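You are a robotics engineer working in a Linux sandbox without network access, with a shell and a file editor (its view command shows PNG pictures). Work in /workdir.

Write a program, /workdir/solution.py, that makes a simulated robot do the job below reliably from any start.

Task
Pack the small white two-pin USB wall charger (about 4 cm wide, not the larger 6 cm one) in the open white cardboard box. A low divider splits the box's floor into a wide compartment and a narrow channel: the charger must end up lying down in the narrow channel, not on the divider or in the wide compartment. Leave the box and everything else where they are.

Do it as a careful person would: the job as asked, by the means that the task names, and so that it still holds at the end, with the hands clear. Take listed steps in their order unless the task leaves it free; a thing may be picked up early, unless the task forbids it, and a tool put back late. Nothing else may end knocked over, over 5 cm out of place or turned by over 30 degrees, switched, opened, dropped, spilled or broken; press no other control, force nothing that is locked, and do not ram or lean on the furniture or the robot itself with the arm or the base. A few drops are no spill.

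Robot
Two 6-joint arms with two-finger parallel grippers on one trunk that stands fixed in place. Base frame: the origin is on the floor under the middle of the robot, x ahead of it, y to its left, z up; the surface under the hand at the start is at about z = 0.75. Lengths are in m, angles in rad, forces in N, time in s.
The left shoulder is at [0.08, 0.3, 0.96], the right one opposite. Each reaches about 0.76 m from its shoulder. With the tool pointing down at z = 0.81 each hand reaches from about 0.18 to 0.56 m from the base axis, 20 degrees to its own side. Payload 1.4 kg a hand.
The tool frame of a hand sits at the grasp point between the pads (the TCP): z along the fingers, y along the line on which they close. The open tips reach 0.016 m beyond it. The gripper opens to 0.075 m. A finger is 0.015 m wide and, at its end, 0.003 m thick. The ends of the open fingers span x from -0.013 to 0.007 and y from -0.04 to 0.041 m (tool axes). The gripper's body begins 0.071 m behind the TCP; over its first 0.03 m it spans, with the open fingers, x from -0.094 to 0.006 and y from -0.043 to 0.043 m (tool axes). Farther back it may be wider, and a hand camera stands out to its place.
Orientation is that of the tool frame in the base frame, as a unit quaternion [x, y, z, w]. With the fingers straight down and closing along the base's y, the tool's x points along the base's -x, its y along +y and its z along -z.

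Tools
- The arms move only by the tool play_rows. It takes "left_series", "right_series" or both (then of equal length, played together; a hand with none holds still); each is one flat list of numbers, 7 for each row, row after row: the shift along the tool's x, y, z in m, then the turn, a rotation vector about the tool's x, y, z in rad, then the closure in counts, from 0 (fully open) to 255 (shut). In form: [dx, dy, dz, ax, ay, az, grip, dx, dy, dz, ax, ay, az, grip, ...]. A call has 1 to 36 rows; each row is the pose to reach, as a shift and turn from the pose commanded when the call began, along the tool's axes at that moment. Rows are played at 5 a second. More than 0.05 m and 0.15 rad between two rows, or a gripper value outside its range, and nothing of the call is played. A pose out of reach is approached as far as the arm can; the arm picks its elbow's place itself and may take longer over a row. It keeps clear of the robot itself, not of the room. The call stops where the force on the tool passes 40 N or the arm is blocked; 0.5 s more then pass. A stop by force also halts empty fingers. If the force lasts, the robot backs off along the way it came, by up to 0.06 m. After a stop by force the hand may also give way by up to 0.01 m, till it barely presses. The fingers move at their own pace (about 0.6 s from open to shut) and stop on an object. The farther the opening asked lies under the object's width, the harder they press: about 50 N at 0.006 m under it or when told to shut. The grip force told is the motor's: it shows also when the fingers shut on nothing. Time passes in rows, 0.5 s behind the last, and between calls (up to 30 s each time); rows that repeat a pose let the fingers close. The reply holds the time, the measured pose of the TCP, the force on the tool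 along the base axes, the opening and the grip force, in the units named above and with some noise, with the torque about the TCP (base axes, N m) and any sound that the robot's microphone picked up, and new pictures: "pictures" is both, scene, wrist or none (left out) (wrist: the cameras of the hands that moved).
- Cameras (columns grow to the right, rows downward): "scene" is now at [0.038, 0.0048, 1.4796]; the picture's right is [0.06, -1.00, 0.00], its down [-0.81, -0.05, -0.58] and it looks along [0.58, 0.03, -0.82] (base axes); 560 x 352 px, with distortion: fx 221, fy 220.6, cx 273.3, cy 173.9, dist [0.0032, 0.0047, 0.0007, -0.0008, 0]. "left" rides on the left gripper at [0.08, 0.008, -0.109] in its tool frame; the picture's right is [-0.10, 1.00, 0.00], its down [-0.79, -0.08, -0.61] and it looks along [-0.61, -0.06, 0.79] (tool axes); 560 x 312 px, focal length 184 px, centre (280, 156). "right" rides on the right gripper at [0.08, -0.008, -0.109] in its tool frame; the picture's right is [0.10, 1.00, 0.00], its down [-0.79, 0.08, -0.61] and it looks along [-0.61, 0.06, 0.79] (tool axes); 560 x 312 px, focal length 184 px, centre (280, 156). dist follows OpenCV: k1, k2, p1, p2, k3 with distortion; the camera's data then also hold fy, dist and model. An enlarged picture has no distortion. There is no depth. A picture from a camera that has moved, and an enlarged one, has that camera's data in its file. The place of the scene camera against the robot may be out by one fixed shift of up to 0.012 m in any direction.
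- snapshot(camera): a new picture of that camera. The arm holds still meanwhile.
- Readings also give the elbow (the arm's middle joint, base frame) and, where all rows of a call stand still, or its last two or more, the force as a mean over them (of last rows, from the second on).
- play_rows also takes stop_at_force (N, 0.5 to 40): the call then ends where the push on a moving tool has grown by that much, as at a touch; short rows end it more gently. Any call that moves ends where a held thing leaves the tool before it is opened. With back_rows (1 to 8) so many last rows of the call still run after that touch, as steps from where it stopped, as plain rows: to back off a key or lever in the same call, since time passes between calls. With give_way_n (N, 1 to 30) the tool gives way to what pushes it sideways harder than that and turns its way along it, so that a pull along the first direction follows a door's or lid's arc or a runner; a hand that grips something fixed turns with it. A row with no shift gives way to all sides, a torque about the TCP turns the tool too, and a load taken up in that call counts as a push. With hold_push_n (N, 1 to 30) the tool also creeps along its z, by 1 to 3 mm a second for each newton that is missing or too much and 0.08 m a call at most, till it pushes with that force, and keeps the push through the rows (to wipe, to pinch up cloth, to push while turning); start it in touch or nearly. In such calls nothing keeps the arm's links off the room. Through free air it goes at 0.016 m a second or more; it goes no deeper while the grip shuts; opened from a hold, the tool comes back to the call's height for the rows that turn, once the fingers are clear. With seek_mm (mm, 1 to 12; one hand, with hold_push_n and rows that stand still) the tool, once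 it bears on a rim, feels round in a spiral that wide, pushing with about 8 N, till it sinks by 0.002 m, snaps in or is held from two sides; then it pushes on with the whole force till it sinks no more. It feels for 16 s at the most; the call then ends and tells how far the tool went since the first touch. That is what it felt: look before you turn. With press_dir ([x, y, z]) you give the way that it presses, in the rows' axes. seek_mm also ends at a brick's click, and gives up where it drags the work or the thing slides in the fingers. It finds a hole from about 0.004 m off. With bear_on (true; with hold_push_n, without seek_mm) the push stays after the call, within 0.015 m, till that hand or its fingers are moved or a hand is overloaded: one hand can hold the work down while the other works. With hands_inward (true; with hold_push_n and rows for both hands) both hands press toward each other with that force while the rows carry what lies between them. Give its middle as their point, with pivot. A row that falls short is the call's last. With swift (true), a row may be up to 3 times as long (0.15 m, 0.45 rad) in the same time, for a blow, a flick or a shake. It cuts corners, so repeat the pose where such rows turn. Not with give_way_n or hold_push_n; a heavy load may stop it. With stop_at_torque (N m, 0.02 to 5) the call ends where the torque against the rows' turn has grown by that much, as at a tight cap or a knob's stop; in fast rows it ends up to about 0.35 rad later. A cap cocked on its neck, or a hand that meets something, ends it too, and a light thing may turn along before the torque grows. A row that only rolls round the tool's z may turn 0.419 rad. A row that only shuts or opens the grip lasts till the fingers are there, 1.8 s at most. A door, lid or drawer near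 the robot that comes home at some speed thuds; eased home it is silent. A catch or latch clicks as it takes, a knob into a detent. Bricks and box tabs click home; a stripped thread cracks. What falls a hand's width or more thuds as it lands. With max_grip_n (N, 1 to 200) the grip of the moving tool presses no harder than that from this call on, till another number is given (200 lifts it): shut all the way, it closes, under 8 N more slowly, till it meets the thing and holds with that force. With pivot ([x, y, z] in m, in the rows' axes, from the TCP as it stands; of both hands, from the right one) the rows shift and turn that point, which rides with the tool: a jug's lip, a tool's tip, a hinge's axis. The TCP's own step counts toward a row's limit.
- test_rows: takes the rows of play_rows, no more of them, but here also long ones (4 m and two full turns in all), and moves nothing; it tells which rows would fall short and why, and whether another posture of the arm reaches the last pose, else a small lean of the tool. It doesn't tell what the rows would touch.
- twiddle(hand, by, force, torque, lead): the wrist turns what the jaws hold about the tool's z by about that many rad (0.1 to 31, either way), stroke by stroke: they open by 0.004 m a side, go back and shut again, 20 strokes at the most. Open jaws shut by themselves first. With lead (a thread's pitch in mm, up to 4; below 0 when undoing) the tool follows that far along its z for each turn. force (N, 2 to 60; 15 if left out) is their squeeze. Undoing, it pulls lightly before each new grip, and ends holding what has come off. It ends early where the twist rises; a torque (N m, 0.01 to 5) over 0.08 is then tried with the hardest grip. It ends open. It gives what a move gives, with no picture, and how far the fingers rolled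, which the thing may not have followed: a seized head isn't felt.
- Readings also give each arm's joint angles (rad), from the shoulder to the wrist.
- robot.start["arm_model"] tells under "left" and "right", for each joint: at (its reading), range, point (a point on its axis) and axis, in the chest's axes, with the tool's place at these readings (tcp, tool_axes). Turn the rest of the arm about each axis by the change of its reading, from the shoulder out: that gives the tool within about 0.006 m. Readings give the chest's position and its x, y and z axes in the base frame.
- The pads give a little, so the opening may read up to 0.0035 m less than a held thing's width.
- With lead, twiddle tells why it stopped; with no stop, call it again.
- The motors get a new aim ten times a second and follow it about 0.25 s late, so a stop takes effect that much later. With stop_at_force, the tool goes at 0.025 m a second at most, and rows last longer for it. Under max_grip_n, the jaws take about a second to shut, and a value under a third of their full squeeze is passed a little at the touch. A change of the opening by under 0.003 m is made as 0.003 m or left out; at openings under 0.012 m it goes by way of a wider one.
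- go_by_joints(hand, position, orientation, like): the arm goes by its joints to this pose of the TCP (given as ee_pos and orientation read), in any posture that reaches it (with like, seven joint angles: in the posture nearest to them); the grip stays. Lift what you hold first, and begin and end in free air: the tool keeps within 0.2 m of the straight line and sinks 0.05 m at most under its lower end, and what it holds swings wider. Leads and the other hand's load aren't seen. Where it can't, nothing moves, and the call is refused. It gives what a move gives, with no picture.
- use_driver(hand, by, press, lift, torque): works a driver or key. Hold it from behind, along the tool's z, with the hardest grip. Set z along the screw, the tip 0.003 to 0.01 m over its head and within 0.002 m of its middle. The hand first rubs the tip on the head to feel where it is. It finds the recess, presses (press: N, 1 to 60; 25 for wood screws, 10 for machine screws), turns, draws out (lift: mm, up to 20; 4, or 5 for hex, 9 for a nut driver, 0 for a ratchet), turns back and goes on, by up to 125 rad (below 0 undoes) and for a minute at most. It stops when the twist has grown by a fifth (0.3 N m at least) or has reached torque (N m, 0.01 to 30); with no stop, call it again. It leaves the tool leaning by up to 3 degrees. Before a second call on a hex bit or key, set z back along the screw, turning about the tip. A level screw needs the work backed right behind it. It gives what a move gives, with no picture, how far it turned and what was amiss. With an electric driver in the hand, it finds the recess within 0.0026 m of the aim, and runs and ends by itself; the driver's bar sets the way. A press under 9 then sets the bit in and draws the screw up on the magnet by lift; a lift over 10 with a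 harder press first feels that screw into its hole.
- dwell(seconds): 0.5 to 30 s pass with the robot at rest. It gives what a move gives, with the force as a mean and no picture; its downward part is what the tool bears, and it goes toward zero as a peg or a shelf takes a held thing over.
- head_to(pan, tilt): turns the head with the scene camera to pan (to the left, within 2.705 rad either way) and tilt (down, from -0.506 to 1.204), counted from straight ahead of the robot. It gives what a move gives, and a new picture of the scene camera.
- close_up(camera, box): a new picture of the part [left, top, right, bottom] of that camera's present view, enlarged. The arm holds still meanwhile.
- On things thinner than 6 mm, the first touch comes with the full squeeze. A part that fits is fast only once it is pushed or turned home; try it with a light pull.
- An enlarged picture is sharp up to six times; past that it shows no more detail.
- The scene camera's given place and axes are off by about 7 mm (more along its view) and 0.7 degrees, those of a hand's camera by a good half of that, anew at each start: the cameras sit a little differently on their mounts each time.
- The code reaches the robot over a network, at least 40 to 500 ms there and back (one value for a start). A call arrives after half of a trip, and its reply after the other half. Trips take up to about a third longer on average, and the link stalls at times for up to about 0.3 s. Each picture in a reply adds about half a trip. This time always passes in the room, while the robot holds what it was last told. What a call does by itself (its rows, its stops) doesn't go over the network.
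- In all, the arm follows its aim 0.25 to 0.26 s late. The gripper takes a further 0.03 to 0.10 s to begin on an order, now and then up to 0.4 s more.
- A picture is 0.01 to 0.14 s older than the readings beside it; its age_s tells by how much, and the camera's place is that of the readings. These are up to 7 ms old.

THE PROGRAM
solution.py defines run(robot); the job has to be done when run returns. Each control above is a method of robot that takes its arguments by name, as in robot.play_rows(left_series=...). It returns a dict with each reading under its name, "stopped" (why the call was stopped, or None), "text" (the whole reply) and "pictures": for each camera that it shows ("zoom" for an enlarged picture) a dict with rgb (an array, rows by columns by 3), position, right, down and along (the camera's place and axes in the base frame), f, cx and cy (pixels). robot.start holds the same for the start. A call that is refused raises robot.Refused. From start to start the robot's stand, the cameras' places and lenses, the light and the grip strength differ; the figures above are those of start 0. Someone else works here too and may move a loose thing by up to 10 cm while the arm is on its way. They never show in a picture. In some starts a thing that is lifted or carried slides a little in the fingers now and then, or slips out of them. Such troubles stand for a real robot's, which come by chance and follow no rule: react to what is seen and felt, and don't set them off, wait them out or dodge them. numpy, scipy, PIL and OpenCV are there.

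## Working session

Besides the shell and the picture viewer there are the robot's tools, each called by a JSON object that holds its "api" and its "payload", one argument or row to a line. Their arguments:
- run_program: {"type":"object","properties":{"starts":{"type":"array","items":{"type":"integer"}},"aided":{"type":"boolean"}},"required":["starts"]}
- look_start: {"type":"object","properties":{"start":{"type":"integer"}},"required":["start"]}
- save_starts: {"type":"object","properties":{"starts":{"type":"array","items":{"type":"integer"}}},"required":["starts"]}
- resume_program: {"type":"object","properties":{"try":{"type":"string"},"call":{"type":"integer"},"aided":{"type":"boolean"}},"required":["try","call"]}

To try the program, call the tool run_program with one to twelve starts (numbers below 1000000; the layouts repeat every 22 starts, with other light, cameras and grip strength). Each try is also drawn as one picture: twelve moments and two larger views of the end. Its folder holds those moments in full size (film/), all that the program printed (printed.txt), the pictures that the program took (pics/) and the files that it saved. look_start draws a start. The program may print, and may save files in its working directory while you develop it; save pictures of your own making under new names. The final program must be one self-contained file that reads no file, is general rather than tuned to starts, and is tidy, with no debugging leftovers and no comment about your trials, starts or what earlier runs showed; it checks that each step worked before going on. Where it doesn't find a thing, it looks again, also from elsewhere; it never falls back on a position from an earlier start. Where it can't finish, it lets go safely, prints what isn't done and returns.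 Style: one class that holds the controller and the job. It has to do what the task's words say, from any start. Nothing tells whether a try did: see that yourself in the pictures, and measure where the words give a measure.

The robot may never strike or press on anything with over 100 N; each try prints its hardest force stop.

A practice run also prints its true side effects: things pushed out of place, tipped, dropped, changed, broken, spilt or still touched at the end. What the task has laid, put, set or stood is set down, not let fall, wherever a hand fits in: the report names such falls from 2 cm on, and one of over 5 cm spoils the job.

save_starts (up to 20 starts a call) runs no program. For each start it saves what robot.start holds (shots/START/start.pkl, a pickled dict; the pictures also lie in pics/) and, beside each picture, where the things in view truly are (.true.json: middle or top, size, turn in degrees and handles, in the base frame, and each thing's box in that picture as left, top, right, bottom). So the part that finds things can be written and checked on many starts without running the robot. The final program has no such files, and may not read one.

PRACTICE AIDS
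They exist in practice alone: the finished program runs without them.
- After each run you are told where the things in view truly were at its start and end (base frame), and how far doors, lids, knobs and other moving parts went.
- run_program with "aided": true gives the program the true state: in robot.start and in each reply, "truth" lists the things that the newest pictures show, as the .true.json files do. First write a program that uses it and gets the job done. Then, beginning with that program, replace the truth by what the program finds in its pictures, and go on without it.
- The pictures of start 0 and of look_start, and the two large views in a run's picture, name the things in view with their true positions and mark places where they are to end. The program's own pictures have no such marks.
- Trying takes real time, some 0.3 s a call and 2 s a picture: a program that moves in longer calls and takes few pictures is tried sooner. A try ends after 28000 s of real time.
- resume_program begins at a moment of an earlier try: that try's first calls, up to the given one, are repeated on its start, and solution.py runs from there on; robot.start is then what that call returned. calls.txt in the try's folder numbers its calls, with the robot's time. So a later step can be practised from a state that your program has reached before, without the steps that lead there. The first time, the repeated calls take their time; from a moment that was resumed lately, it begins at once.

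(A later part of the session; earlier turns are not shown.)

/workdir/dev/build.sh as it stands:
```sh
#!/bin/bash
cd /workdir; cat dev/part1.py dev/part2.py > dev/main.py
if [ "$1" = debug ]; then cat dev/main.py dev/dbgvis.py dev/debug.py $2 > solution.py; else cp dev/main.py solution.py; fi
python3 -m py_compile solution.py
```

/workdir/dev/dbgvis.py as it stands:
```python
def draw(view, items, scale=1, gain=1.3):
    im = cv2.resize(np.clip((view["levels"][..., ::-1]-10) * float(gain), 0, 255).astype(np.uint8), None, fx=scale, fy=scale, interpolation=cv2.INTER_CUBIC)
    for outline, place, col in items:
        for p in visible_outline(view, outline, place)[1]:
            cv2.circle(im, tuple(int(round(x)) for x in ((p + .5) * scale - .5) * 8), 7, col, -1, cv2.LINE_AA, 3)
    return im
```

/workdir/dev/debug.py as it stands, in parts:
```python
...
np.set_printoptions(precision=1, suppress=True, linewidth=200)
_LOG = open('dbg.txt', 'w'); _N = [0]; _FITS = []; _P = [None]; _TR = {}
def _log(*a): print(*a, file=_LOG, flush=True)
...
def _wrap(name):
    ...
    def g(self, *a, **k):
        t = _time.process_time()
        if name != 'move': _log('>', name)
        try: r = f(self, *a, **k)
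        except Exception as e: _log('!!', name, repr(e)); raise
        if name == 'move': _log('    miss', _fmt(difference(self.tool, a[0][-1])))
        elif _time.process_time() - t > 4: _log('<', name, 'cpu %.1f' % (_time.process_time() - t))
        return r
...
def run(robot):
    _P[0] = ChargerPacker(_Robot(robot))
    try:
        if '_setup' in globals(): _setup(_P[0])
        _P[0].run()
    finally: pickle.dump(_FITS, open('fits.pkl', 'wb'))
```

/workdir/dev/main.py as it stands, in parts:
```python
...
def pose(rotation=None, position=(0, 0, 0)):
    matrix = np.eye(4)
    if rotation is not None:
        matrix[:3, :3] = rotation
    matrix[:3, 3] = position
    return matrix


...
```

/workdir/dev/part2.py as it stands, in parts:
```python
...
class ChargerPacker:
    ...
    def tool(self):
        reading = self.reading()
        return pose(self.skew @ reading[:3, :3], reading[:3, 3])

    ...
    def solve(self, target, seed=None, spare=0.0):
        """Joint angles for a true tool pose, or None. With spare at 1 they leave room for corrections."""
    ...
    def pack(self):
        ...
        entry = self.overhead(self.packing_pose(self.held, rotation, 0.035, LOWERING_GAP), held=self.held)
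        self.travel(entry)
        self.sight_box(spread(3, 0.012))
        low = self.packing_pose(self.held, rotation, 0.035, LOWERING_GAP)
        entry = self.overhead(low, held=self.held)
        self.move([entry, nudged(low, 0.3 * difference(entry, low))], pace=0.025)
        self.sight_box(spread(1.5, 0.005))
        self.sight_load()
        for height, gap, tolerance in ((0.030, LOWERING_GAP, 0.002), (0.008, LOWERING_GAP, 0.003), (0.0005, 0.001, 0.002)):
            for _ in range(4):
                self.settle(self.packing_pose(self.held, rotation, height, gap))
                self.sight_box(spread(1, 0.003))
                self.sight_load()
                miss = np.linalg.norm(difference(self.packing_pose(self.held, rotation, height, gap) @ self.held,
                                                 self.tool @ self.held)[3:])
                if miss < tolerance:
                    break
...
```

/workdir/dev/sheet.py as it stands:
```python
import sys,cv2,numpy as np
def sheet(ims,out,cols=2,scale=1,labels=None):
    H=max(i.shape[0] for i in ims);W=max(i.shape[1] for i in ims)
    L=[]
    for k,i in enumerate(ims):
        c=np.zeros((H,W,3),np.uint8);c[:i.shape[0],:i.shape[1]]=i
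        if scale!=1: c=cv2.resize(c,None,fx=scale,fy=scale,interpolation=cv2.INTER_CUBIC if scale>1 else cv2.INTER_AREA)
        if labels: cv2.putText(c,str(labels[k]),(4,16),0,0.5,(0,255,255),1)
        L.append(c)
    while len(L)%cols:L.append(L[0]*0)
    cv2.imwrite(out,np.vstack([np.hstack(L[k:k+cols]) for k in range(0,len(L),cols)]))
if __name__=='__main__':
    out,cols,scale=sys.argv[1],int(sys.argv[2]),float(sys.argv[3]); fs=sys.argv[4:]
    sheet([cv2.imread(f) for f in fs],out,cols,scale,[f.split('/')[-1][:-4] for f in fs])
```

```bash
cd /workdir && cat runs/008_start2/dbg.txt | cut -c1-190
```

```text
> stand_clear
> find_box
  fit 1 box 0.90 [0.4 0.1 0.6][-3.2 -2.7  4.8] 
  fit 1 box 0.62 [0.3 0.1 0.5][-3.2 -3.   4.9] 
  fit 2 la 0.99 [ 0. -0.  0.][-1.5 -2.9  4.6] 
> find_charger
> choose_grip
> pick
> travel
t11.6 rows 20 [334.1   5.8 835.5] F [-3.5, -3.0, 1.1] w 0.075 0.2  
    miss [-0.2 -0.3  0. ][-0.3 -0.4 -0.1]
  fit 4 cha 0.88 [ 2.9  1.4 -1.6][  2.5 -11.5  -1.4] inbox [-223.1   79.2   10.2] [  -2.8   -1.4 -179.4] TRUE [-226.9   88.2   11. ] yaw 3 tilt 90 z[0.75, 0.773]
t14.1 rows 4 [336.   -9.4 795. ] F [-2.1, 0.4, 1.8] w 0.059 0.1  
    miss [-0.1  0.2  0.1][-2.4 -0.3 -1.8]
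t15.1 rows 1 [337.3 -11.  795.8] F [-2.1, -1.4, -1.9] w 0.059 0.1  
    miss [-0.2  0.4  0. ][-1.1 -1.9 -1. ]
t16.1 rows 1 [337.2  -8.5 796.6] F [-3.3, -2.9, 1.0] w 0.059 0.0  
    miss [-0.2  0.   0.2][-1.2  0.6 -0.2]
t17.1 rows 1 [338.6  -8.7 797.2] F [0.5, 0.6, -0.6] w 0.059 0.2  
    miss [ 0.2  0.1 -0.1][0.2 0.4 0.4]
  fit 5 cha 0.85 [-0.8  1.1 -0.1][ 1.5  2.7 -2. ] inbox [-219.8   78.2    8.7] [   0.9   -1.1 -179.6] TRUE [-226.9   88.2   11. ] yaw 3 tilt 90 z[0.75, 0.773]
t19.0 rows 1 [340.1  -5.7 794.5] F [1.7, -0.2, 0.3] w 0.059 0.2  
    miss [ 0.1  0.  -0.2][ 0.2  0.7 -0.3]
  fit 6 cha 0.87 [-1.   1.4  0.2][-3.   1.  -0.4] inbox [-222.9   79.1    8.3] [   1.    -1.3 -179.4] TRUE [-226.9   88.2   11. ] yaw 3 tilt 90 z[0.75, 0.773]
t20.8 rows 1 [339.6  -5.4 794.1] F [4.3, 2.2, -1.9] w 0.059 0.0  
    miss [ 0.1 -0.1 -0.1][ 2.7 -0.1 -0.3]
t21.8 rows 1 [336.2  -6.3 793.9] F [3.6, 0.6, -2.9] w 0.059 0.1  
    miss [-0.1  0.1 -0.1][-0.7 -1.  -0.5]
t22.8 rows 1 [337.1  -5.5 794.7] F [0.2, 0.2, 0.7] w 0.059 0.1  
    miss [ 0.  -0.  -0.1][ 0.2 -0.2  0.3]
  fit 7 cha 0.87 [-0.9  1.3 -0.1][ 2.4 -0.2  0.5] inbox [-220.5   79.1    8.8] [   0.9   -1.2 -179.5] TRUE [-226.9   88.2   11. ] yaw 3 tilt 90 z[0.75, 0.773]
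t24.9 rows 2 [337.8  -5.6 772.5] F [-1.3, 0.0, 1.4] w 0.059 0.2  
    miss [0.1 0.2 0.1][-1.5 -0.1 -0.4]
t25.9 rows 1 [339.9  -4.  774.5] F [-3.2, -1.4, 0.6] w 0.059 0.1  
    miss [ 0.  -0.1  0.1][0.6 1.5 1.6]
t26.9 rows 1 [338.4  -5.7 772.8] F [0.2, 2.2, 2.3] w 0.059 0.0  
    miss [0.  0.1 0.2][-0.9 -0.2 -0.1]
  fit 8 cha 0.93 [-1.5  1.5 -0.3][ 1.1  1.  -0.7] inbox [-219.4   80.1    8.2] [   1.6   -1.5 -179.8] TRUE [-226.9   88.2   11. ] yaw 3 tilt 90 z[0.75, 0.773]
t28.7 rows 1 [339.2  -4.8 771.6] F [-3.5, -1.1, 1.5] w 0.059 0.1  
    miss [-0.3  0.   0. ][-1.2 -0.3 -0.7]
t29.7 rows 1 [340.5  -4.4 773. ] F [0.0, -0.6, -0.1] w 0.059 0.1  
    miss [-0.   0.1  0.1][0.1 0.1 0.7]
  fit 9 cha 0.94 [-1.7  1.7 -1. ][0.1 0.7 0.7] inbox [-219.3   80.8    8.8] [  1.8  -1.6 179.2] TRUE [-226.   89.   11.] yaw 1 tilt 90 z[0.75, 0.773]
t32.5 rows 2 [340.8  -4.7 773. ] F [-1.9, 0.4, 0.3] w 0.0414 56.2  
t33.6 rows 2 [340.6  -5.2 786.9] F [-1.5, 0.4, -5.3] w 0.0414 55.8  
    miss [-0.1 -0.1  0.1][-0.2 -0.5 -1.1]
  fit 10 cha 0.83 [-0.  -0.4 -0.2][-0.2 -0.3  0. ] inbox [-219.6   80.    22.7] [  1.9  -1.1 179.1] TRUE [-226.9   87.1   25. ] yaw 2 tilt 90 z[0.763, 0.787]
> pack
> travel
t38.2 rows 14 [564.2 -13.7 952.8] F [-12.0, -2.7, -3.5] w 0.0414 56.1  
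    miss [-0.3  0.5 -0.4][-0.2 -1.5 -2.2]
  fit 11 box 1.00 [-2.9  1.6 -1.7][ -3.  -24.1   2.6] 
t41.6 rows 8 [569.9 -22.2 857.1] F [-6.9, -2.2, 0.6] w 0.0414 55.7  
    miss [ 0.2 -0.3  0. ][-0.6 -0.9  2.9]
  fit 12 box 0.92 [-0.3 -0.1  0.1][-1.7  4.6  1.7] 
  fit 13 cha 0.84 [-1.7 -0.7  0.4][-0.1  0.4  0.1] inbox [ 7.5 82.7 94.4] [   0.3    5.2 -179.6] TRUE [ 6.7 81.2 95.6] yaw 1 tilt 86 z[0.831, 0.859]
t45.1 rows 5 [569.8  -2.6 808.2] F [-0.2, -0.8, 1.4] w 0.0414 55.8  
    miss [-0.3  0.  -0.2][-0.4 -0.7  0.1]
  fit 14 box 0.79 [-0.6  0.2  0.6][ 2.1 -1.2  2.2] 
  fit 15 cha 0.86 [1.3 0.9 0.7][ 0.  -1.5  0.1] inbox [  5.1 101.4  44.4] [ -1.6   2.1 179.9] TRUE [  5.8 100.   46.3] yaw 0 tilt 88 z[0.783, 0.809]
t47.9 rows 1 [572.9   0.5 807.3] F [-8.1, -3.4, -0.6] w 0.0414 55.7  
    miss [ 0.3 -0.1  0.2][ 1.9  1.2 -2. ]
t48.9 rows 1 [568.   -2.7 802.6] F [12.3, 5.1, -2.6] w 0.0414 55.6  
    miss [-0.7  0.7 -0.5][-3.  -2.  -6.7]
t49.9 rows 1 [570.2  -1.6 803.9] F [-14.1, -5.6, 1.0] w 0.0414 55.1  
    miss [-0.2  0.2 -0.1][-0.8 -0.9 -5.4]
t50.9 rows 1 [572.8   0.8 814. ] F [-9.4, -2.9, -1.1] w 0.0414 56.2  
    miss [ 0.4 -0.4  0.2][1.8 1.5 4.7]
  fit 16 box 0.90 [-0.   0.1  0. ][ 1.2 -0.9  0.5] 
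  fit 17 cha 0.91 [-0.4 -0.5 -0.2][-0.  -0.2  0. ] inbox [  7.  105.3  49.7] [ -0.    4.  179.9] TRUE [  7.5 104.1  51.5] yaw 0 tilt 87 z[0.787, 0.815]
t53.6 rows 1 [573.1  -0.3 811.1] F [-10.3, -4.1, 0.0] w 0.0414 55.8  
    miss [ 0.2 -0.5 -0.2][0.7 1.2 1.4]
t54.6 rows 1 [572.4  -0.6 808.1] F [-2.8, -1.4, 0.7] w 0.0414 55.9  
    miss [-0.3  0.3  0.1][-0.   0.9 -1.6]
t55.6 rows 1 [570.7  -1.4 807.2] F [12.6, 5.2, -3.1] w 0.0414 55.5  
    miss [-0.1  0.6  0.2][-1.7  0.1 -2.5]
t56.6 rows 1 [571.2  -1.4 809.8] F [3.8, 2.5, -1.9] w 0.0414 55.7  
    miss [-0.2  0.5 -0.2][-1.2  0.1  0.1]
  fit 18 box 0.84 [ 0.3 -0.1 -0.4][ 0.2 -0.9  0.3] 
  fit 19 cha 0.91 [0.4 0.5 0.4][ 0.   0.2 -0.1] inbox [  4.3 104.4  44.6] [   0.1    1.9 -179.4] TRUE [  4.6 103.1  46.3] yaw 1 tilt 88 z[0.783, 0.809]
t59.5 rows 1 [573.3  -2.4 812.8] F [13.1, 4.9, -2.7] w 0.0414 55.8  
    miss [ 0.3 -0.4  0.3][0.3 0.5 2.2]
t60.5 rows 1 [571.1  -3.  808.7] F [-7.0, -2.5, -0.4] w 0.0414 55.8  
    miss [-0.1  0.1  0.3][-1.9 -0.1 -1.9]
t61.6 rows 1 [573.5  -2.6 810.5] F [-14.1, -5.4, -0.3] w 0.0414 55.4  
    miss [-0.  -0.1  0.1][ 0.5  0.3 -0.1]
  fit 20 box 0.85 [-0.1 -0.   0.1][ 0.1 -0.4 -0.5] 
  fit 21 cha 0.94 [-0.  -0.2 -0.1][ 0.  -0.1  0. ] inbox [  7.  103.5  46. ] [ -0.    3.3 179.9] TRUE [  7.6 102.1  47.5] yaw 0 tilt 87 z[0.784, 0.811]
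t64.5 rows 2 [574.9  -1.8 794.2] F [-0.1, 0.7, 2.0] w 0.0414 56.3  
    miss [ 0.1 -0.5 -0.2][1.9 1.3 6.3]
t65.5 rows 1 [572.4  -3.4 786.2] F [4.4, 2.7, -0.6] w 0.0414 55.7  
    miss [0.2 0.1 0.2][-0.6 -0.3 -1.7]
t66.5 rows 1 [570.1  -2.9 782.4] F [-13.4, -4.6, 0.0] w 0.0414 55.7  
    miss [-0.2  0.6 -0. ][-2.9  0.2 -5.5]
t67.5 rows 1 [573.2  -3.7 790. ] F [-3.0, -0.6, -2.5] w 0.0414 55.5  
    miss [ 0.1  0.1 -0.2][ 0.2 -0.6  2.1]
  fit 22 box 0.86 [-0.4 -0.2 -0.5][-2.7 -2.5  2.2] 
  fit 23 cha 0.96 [ 0.2  0.  -0.1][-0.1 -0.3  0. ] inbox [  8.4 104.6  23.9] [  -0.6    2.7 -179.8] TRUE [  6.7 101.   26.5] yaw 0 tilt 87 z[0.763, 0.79]
t70.2 rows 1 [573.4  -5.9 784.3] F [8.4, 5.0, -1.3] w 0.0414 55.1  
    miss [ 0.6 -0.5  0.2][2.4 2.7 2.3]
t71.2 rows 1 [571.1  -7.1 784.7] F [-9.3, -2.1, -1.3] w 0.0414 55.1  
    miss [ 0.4 -0.3  0.2][0.1 1.5 2.7]
t72.2 rows 1 [571.2  -6.9 784.5] F [1.4, 1.1, 1.1] w 0.0414 55.8  
    miss [ 0.3 -0.3  0.2][0.2 1.7 2.5]
t73.2 rows 1 [571.6  -7.  784.3] F [5.2, 2.1, -0.1] w 0.0411 55.0  
    miss [ 0.2 -0.   0.2][0.6 1.6 2.3]
  fit 24 box 0.88 [-0.  -0.1 -0.2][-0.7 -1.9 -1.1] 
  fit 25 cha 0.97 [-1.8 -0.1  0. ][0.  0.2 0.3] inbox [  7.3 103.3  19.7] [   1.6    3.1 -179.5] TRUE [  5.8 100.   21.5] yaw 0 tilt 87 z[0.758, 0.785]
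t75.9 rows 1 [571.4  -7.7 779.5] F [9.8, 5.1, -1.1] w 0.0411 54.8  
    miss [ 0.7 -0.2  0.7][ 0.8  3.4 -0.9]
t76.9 rows 1 [570.9  -9.5 780.6] F [13.9, 5.6, -4.0] w 0.0411 55.0  
    miss [ 0.3 -0.4  0.1][0.3 1.6 0.2]
t77.9 rows 1 [569.9 -10.5 780.5] F [4.4, 1.7, -0.7] w 0.0411 54.9  
    miss [ 0.1 -0.1  0.3][-0.7  0.6  0.1]
  fit 26 box 0.98 [ 0.6 -0.  -0.2][-0.2 -0.9 -2. ] 
  fit 27 cha 0.98 [-0.2  0.1  0. ][ 0.  -0.1  0.1] inbox [  5.7 101.1  16.9] [   0.7    3.  -179.5] TRUE [ 3.8 99.9 18.5] yaw 0 tilt 87 z[0.755, 0.781]
t80.6 rows 1 [570.8 -10.8 779.3] F [10.2, 5.4, -1.1] w 0.0411 55.1  
    miss [ 0.1 -0.   0.1][ 0.2  1.5 -0.1]
t81.7 rows 1 [570.5 -11.8 778.9] F [-3.3, 1.1, 0.0] w 0.0411 55.0  
    miss [ 0.1 -0.3  0.2][-0.1  0.5 -0.5]
  fit 28 box 0.97 [ 0.1 -0.  -0.2][-0.  -1.2 -0.3] 
  fit 29 cha 0.91 [-0.4  0.1 -0.5][0.3 0.3 0.1] inbox [  6.4 101.5  15.6] [  0.3   3.2 179.9] TRUE [ 4.7 99.9 16.6] yaw 0 tilt 86 z[0.753, 0.78]
t84.4 rows 1 [571.  -12.5 779.9] F [8.9, 5.9, -2.7] w 0.0411 54.9  
    miss [ 0.1 -0.1  0.1][0.5 1.4 0.7]
t85.4 rows 1 [570.3 -13.7 779.9] F [7.5, 3.7, -2.2] w 0.0411 55.1  
    miss [ 0.2 -0.2  0.1][-0.2  0.2  0.7]
  fit 30 box 0.97 [-0.   0.  -0.1][-0.4 -1.7  0.2] 
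  fit 31 cha 0.98 [-0.6  0.1 -0.3][-0.1  0.4  0. ] inbox [  6.2 101.8  16.5] [  0.3   3.2 180. ] TRUE [ 4.8 98.9 17.6] yaw 0 tilt 86 z[0.754, 0.781]
t88.4 rows 2 [571.7 -16.6 779.6] F [7.6, 3.1, -1.9] w 0.0552 0.1  
t90.8 rows 7 [571.6 -37.3 849.8] F [-3.3, 0.3, -0.9] w 0.0552 0.0  
    miss [-0.5  0.  -0.7][ 1.8 -4.9  1. ]
  fit 32 box 0.85 [-0.4  0.5  0.9][2.1 0.1 0.2] 
  fit 33 cha 0.90 [-1.1 -0.8 -0.1][ 0.6  0.6 -3.3] inbox [  5.  101.4  13.6] [  1.1   0.9 179.8] TRUE [ 5.8 98.8 15. ] yaw -1 tilt 90 z[0.754, 0.777]
< pack cpu 10.3
> stand_clear
> travel
t98.4 rows 24 [ 334.1 -306.5  885.8] F [-0.1, -1.0, 2.4] w 0.0552 0.1  
    miss [-0.5  0.7 -0.3][-2.7 -3.3  1.3]
t99.8 rows 2 [ 333.9 -306.3  885. ] F [1.0, -0.8, 1.8] w 0.075 0.1  
```

View /workdir/runs/008_start2/film.png

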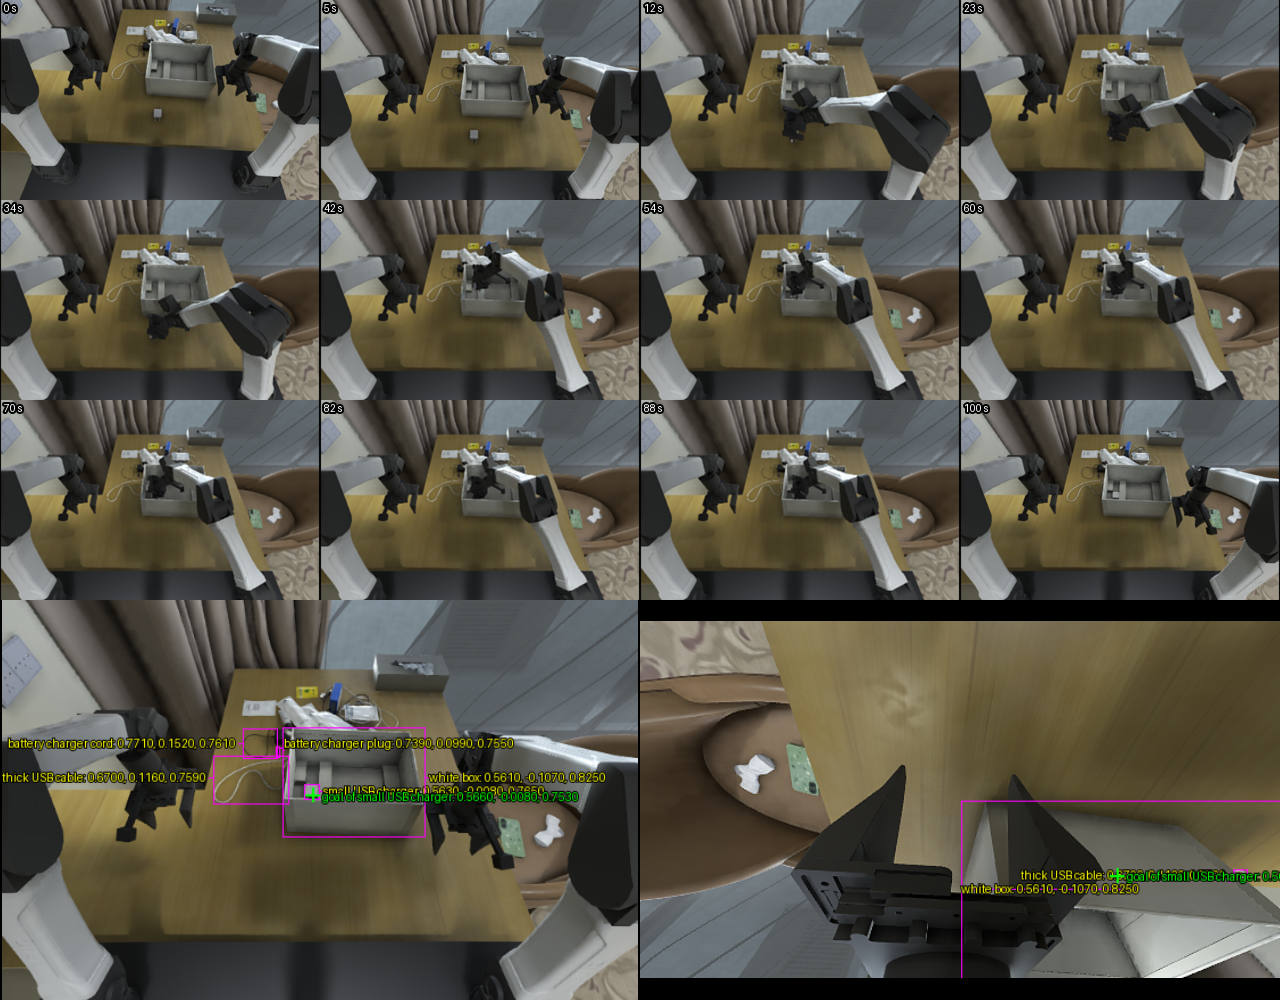

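```bash
cd /workdir; cd runs/008_start2; python3 ../../dev/sheet.py /tmp/s.png 3 1.1 fit004* fit007* fit009* fit010* fit011* fit012* fit020* fit021* fit028* fit029* fit032* fit033*
```

```text
(no output)
```

View /tmp/s.png

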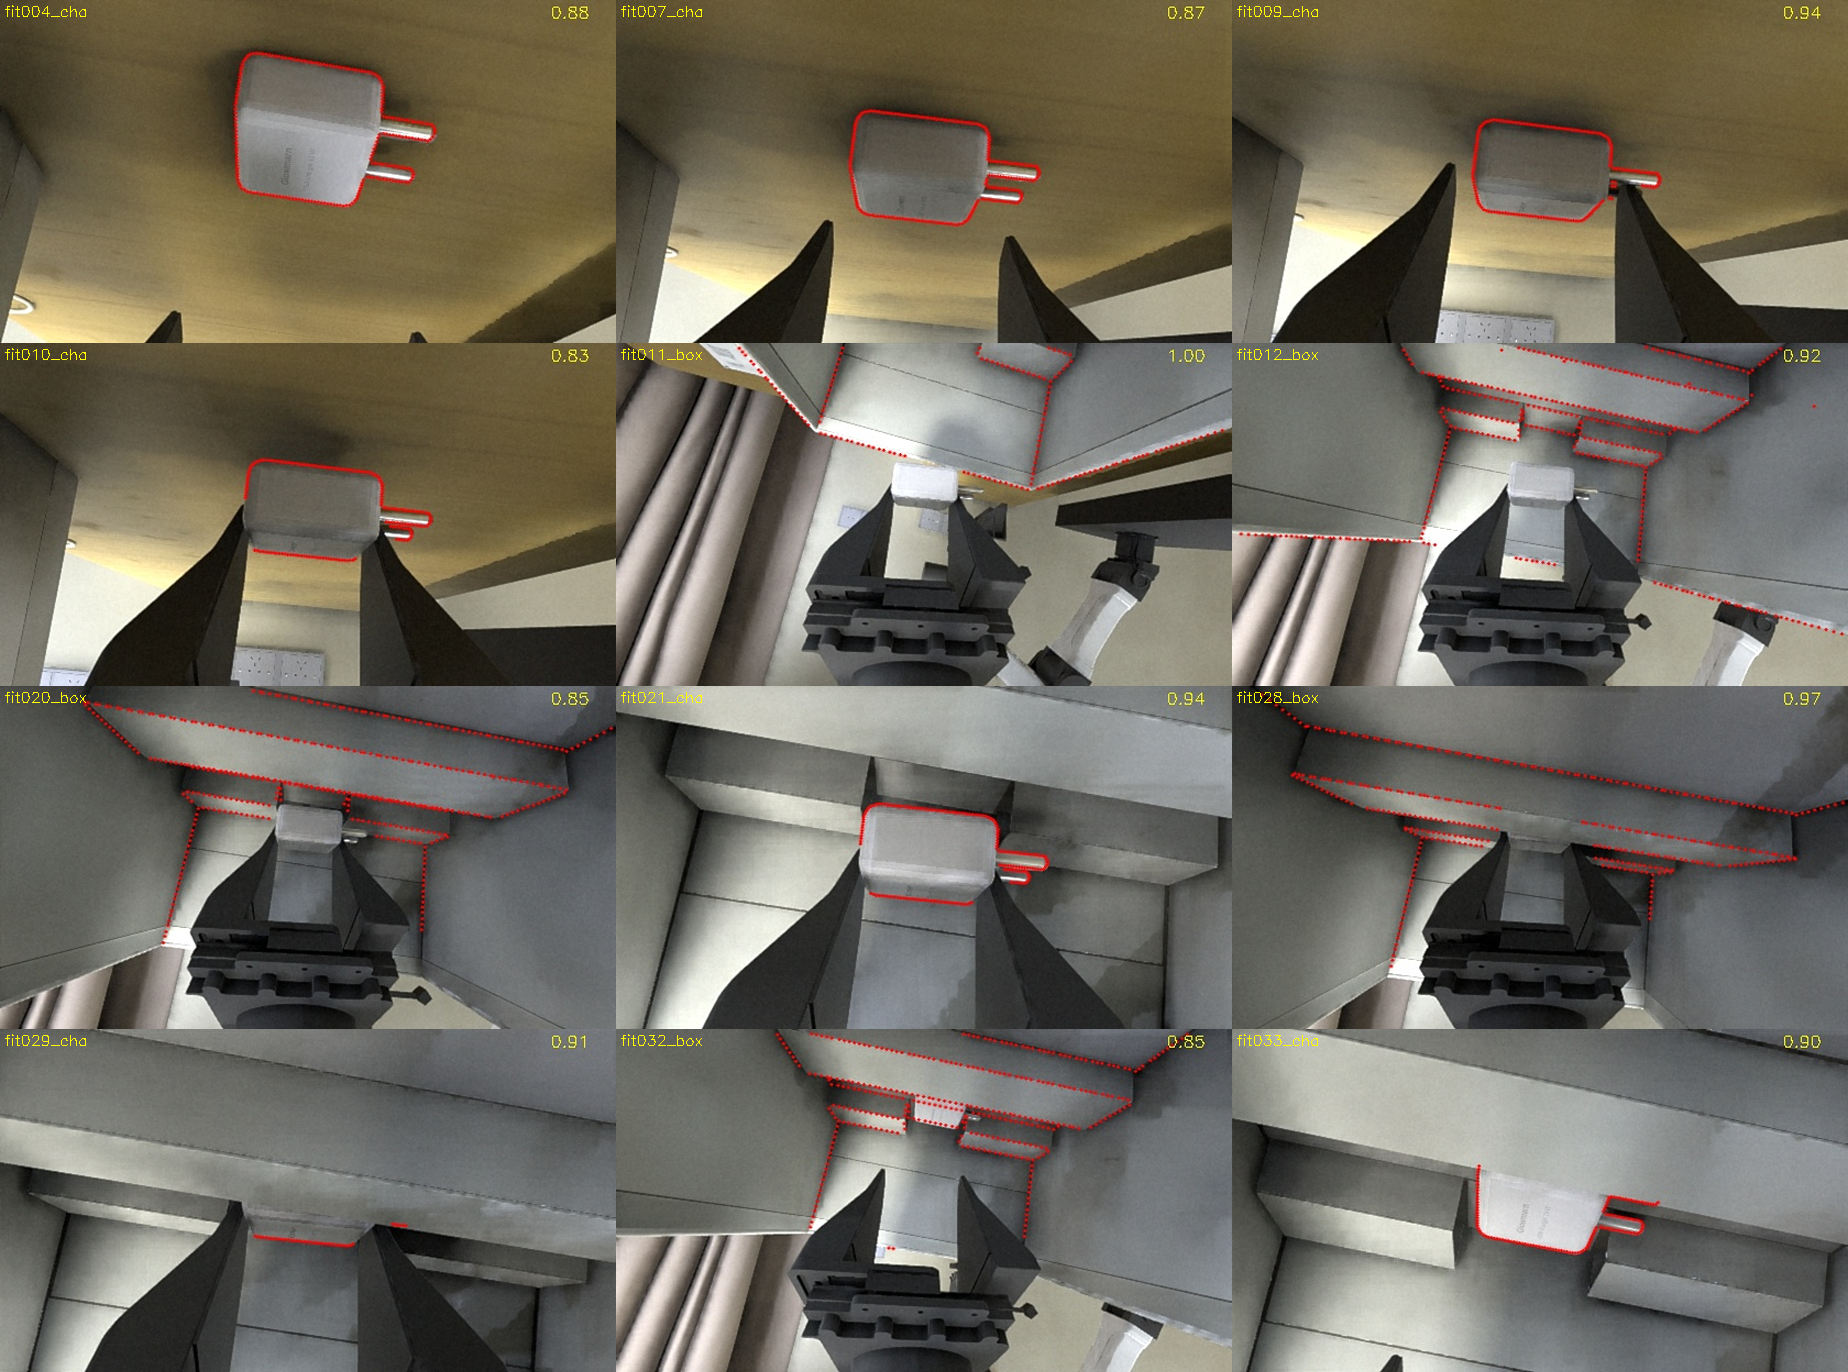

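```bash
cd /workdir && python3 - <<'EOF'
d=open('dev/debug.py').read()
d=d.replace("        if name == 'move': _log('    miss'","        if name == 'move': _J.append((j0, self.solve(pose(self.skew @ self.aim[:3, :3], self.aim[:3, 3]), spare=-.5), self.solve(self.tool, spare=-.5), self.solve(a[0][-1], spare=-.5), self.tool[:3, 3]))\n        if name == 'move': _log('    miss'")
d=d.replace("        t = _time.process_time()\n","        t = _time.process_time()\n        if name == 'move': j0 = self.solve(self.tool, spare=-.5)\n")
d=d.replace("_FITS = [];","_FITS = []; _J = [];").replace("finally: pickle.dump(_FITS, open('fits.pkl', 'wb'))","finally: pickle.dump(_FITS, open('fits.pkl', 'wb')); pickle.dump(_J, open('joints.pkl', 'wb'))")
open('dev/debug.py','w').write(d)
q=open('dev/part2.py').read()
q=q.replace("(0.0005, 0.001, 0.002))","(0.0005, 0.004, 0.004))")
open('dev/part2.py','w').write(q)
EOF
dev/build.sh debug
```

```text
(no output)
```

{"api": "run_program", "payload": {
  "starts": [0,1,3,4,5,13],
  "aided": true
}}

```text
start 0: the program crashed; ended at 159 s after 144 calls; force stops 0; side effects: none; picture: runs/009_start0/film.png
truly, at the start (base frame, m): small USB charger middle [0.331, -0.05, 0.761], turned -90.0 degrees; narrow box compartment top [0.567, -0.051, 0.753], turned -93.0 degrees; white box middle [0.562, -0.15, 0.825], turned -93.0 degrees; thick USB cable middle [0.67, 0.066, 0.759]; battery charger cord middle [0.771, 0.102, 0.761]
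truly, at the end (base frame, m): small USB charger middle [0.565, -0.052, 0.765], turned -93.0 degrees; narrow box compartment top [0.567, -0.052, 0.753], turned -93.0 degrees; white box middle [0.562, -0.151, 0.825], turned -93.0 degrees; thick USB cable middle [0.67, 0.066, 0.759]; battery charger cord middle [0.771, 0.102, 0.761]; battery charger plug middle [0.739, 0.049, 0.755], turned 100.0 degrees
Starting over: the box was not found
Starting over: the box was not found
Starting over: the box was not found
Starting over: the box was not found
Starting over: the box was not found
Starting over: no grip
Traceback (most recent call last):
  File "solution.py", line 959, in run
    _P[0].run()
    ~~~~~~~~~^^
  File "solution.py", line 484, in run
    done = self.attempt()
  File "solution.py", line 504, in attempt
    grip = self.choose_grip(charger, for_packing=True)
  File "solution.py", line 946, in g
    try: r = f(self, *a, **k)
             ~^^^^^^^^^^^^^^^
  File "solution.py", line 810, in choose_grip
    if self.clearance([grasp, lifted(grasp, HOVER)], 0.06) > 0.009:
       ~~~~~~~~~~~~~~^^^^^^^^^^^^^^^^^^^^^^^^^^^^^^^^^^^^^
  File "solution.py", line 577, in clearance
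    joints = self.solve(place, joints, spare)
  File "solution.py", line 551, in solve
    error = difference(wanted, place)
  File "solution.py", line 100, in difference
    return np.r_[Rotation.from_matrix(a[:3, :3] @ b[:3, :3].T).as_rotvec(), a[:3, 3] - b[:3, 3]]
                 ~~~~~~~~~~~~~~~~~~~~^^^^^^^^^^^^^^^^^^^^^^^^^
  File "scipy/spatial/transform/_rotation.pyx", line 1143, in scipy.spatial.transform._rotation.Rotation.from_matrix
ValueError: Non-positive determinant (left-handed or null coordinate frame) in rotation matrix 0: [[-0.  -0.  -0. ]
 [-0.  -0.  -0. ]
 [ 0.6  1.   0.8]].

start 1: the program ran to its end; ended at 59 s after 56 calls; force stops 0; side effects: small charger is still touched; picture: runs/009_start1/film.png
truly, at the start (base frame, m): small USB charger middle [0.331, 0.05, 0.761], turned -90.0 degrees; narrow box compartment top [0.567, 0.049, 0.753], turned -93.0 degrees; white box middle [0.562, -0.05, 0.825], turned -93.0 degrees; thick USB cable middle [0.67, 0.166, 0.759]; battery charger cord middle [0.771, 0.202, 0.761]; cotton bud sachet middle [0.783, -0.181, 0.762], turned -34.0 degrees; battery charger middle [0.793, 0.119, 0.765], turned 178.0 degrees
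truly, at the end (base frame, m): small USB charger middle [0.561, 0.049, 0.772], turned -91.0 degrees; narrow box compartment top [0.567, 0.048, 0.753], turned -93.0 degrees; white box middle [0.562, -0.051, 0.825], turned -93.0 degrees; thick USB cable middle [0.67, 0.166, 0.759]; battery charger middle [0.793, 0.119, 0.765], turned 178.0 degrees; battery charger cord middle [0.771, 0.202, 0.761]; comb sachet middle [0.828, -0.023, 0.79], turned -57.0 degrees; bluish dental kit sachet middle [0.822, -0.062, 0.79], turned -37.0 degrees; plain dental kit sachet middle [0.882, 0.034, 0.773], turned -66.0 degrees; long crested dental kit sachet middle [0.895, 0.097, 0.78], turned -60.0 degrees; hand cream tube middle [0.891, 0.129, 0.759], turned -78.0 degrees; long USB cable middle [0.896, -0.122, 0.773]; face towel pack middle [0.895, -0.127, 0.783], turned -1.0 degrees; large USB charger middle [0.901, -0.129, 0.763], turned 1.0 degrees; battery pack middle [0.968, -0.043, 0.782], turned -13.0 degrees; battery charging lead middle [0.97, -0.098, 0.761]
Starting over: the charger is not where it was
Starting over: there is no free way for the hand
Starting over: there is no free way for the hand
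Starting over: there is no free way for the hand
Starting over: there is no free way for the hand
Starting over: there is no free way for the hand
Starting over: there is no free way for the hand
Starting over: there is no free way for the hand
Starting over: there is no free way for the hand
Starting over: there is no free way for the hand
The hand could not be drawn back: there is no free way for the hand
Not done: the charger was not seen lying in the narrow channel.

start 3: the program ran to its end; ended at 80 s after 62 calls; force stops 0; side effects: none; picture: runs/009_start3/film.png
truly, at the start (base frame, m): small USB charger middle [0.331, -0.05, 0.761], turned -90.0 degrees; narrow box compartment top [0.567, -0.051, 0.753], turned -93.0 degrees; white box middle [0.562, -0.15, 0.825], turned -93.0 degrees; thick USB cable middle [0.67, 0.066, 0.759]; battery charger cord middle [0.771, 0.102, 0.761]
truly, at the end (base frame, m): small USB charger middle [0.563, -0.05, 0.765], turned -93.0 degrees; narrow box compartment top [0.567, -0.051, 0.753], turned -93.0 degrees; white box middle [0.562, -0.151, 0.825], turned -93.0 degrees; thick USB cable middle [0.67, 0.066, 0.759]; battery charger cord middle [0.771, 0.102, 0.761]
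The charger lies in the narrow channel.

start 4: the program ran to its end; ended at 129 s after 82 calls; force stops 0; side effects: small charger was dropped, not set down; small USB charger was let fall 9 cm into its place; picture: runs/009_start4/film.png
truly, at the start (base frame, m): small USB charger middle [0.331, 0.05, 0.761], turned -90.0 degrees; narrow box compartment top [0.567, 0.049, 0.753], turned -93.0 degrees; white box middle [0.562, -0.05, 0.825], turned -93.0 degrees; thick USB cable middle [0.67, 0.166, 0.759]; battery charger cord middle [0.771, 0.202, 0.761]; cotton bud sachet middle [0.783, -0.181, 0.762], turned -34.0 degrees
truly, at the end (base frame, m): small USB charger middle [0.231, -0.287, 0.761], turned 0.0 degrees; narrow box compartment top [0.567, 0.048, 0.753], turned -93.0 degrees; thick USB cable middle [0.67, 0.166, 0.759]; white box middle [0.562, -0.051, 0.825], turned -93.0 degrees; battery charger cord middle [0.771, 0.202, 0.761]
Starting over: a pose is out of reach
Starting over: no grip
Starting over: no grip
Starting over: no grip
Starting over: no grip
Starting over: no grip
Starting over: no grip
Starting over: no grip
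Starting over: no grip
Starting over: no grip
Not done: the charger was not seen lying in the narrow channel.

start 5: the program ran to its end; ended at 55 s after 50 calls; force stops 0; side effects: none; picture: runs/009_start5/film.png
truly, at the start (base frame, m): small USB charger middle [0.331, 0.0, 0.761], turned -90.0 degrees; white box middle [0.562, -0.1, 0.825], turned -93.0 degrees; thick USB cable middle [0.67, 0.116, 0.759]; cotton bud sachet middle [0.783, -0.231, 0.762], turned -34.0 degrees; battery charger plug middle [0.739, 0.099, 0.755], turned 100.0 degrees; battery charger cord middle [0.771, 0.152, 0.761]
truly, at the end (base frame, m): small USB charger middle [0.564, -0.001, 0.765], turned -93.0 degrees; narrow box compartment top [0.567, -0.001, 0.753], turned -93.0 degrees; white box middle [0.562, -0.1, 0.825], turned -93.0 degrees; thick USB cable middle [0.67, 0.116, 0.759]; battery charger plug middle [0.739, 0.099, 0.755], turned 100.0 degrees; battery charger cord middle [0.771, 0.152, 0.761]
The charger lies in the narrow channel.

start 13: the program ran to its end; ended at 85 s after 66 calls; force stops 0; side effects: small charger was dropped, not set down; small USB charger was let fall 10 cm into its place; picture: runs/009_start13/film.png
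truly, at the start (base frame, m): small USB charger middle [0.331, 0.05, 0.761], turned -90.0 degrees; narrow box compartment top [0.567, 0.049, 0.753], turned -93.0 degrees; white box middle [0.562, -0.05, 0.825], turned -93.0 degrees; thick USB cable middle [0.67, 0.166, 0.759]; long USB cable USB-C plug middle [0.734, -0.196, 0.755], turned -153.0 degrees; battery charger plug middle [0.739, 0.149, 0.755], turned 100.0 degrees; battery charger cord middle [0.771, 0.202, 0.761]; cotton bud sachet middle [0.783, -0.181, 0.762], turned -34.0 degrees; battery charger middle [0.793, 0.119, 0.765], turned 178.0 degrees
truly, at the end (base frame, m): small USB charger middle [0.248, -0.342, 0.761], turned 10.0 degrees; narrow box compartment top [0.567, 0.049, 0.753], turned -93.0 degrees; thick USB cable middle [0.67, 0.166, 0.759]; white box middle [0.562, -0.05, 0.825], turned -93.0 degrees; battery charger plug middle [0.739, 0.149, 0.755], turned 100.0 degrees; battery charger cord middle [0.771, 0.202, 0.761]; battery charger middle [0.793, 0.119, 0.765], turned 178.0 degrees
Starting over: a pose is out of reach
Starting over: no grip
Starting over: no grip
Starting over: no grip
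Starting over: no grip
Starting over: no grip
Starting over: no grip
Starting over: no grip
Starting over: no grip
Starting over: no grip
Not done: the charger was not seen lying in the narrow channel.
```

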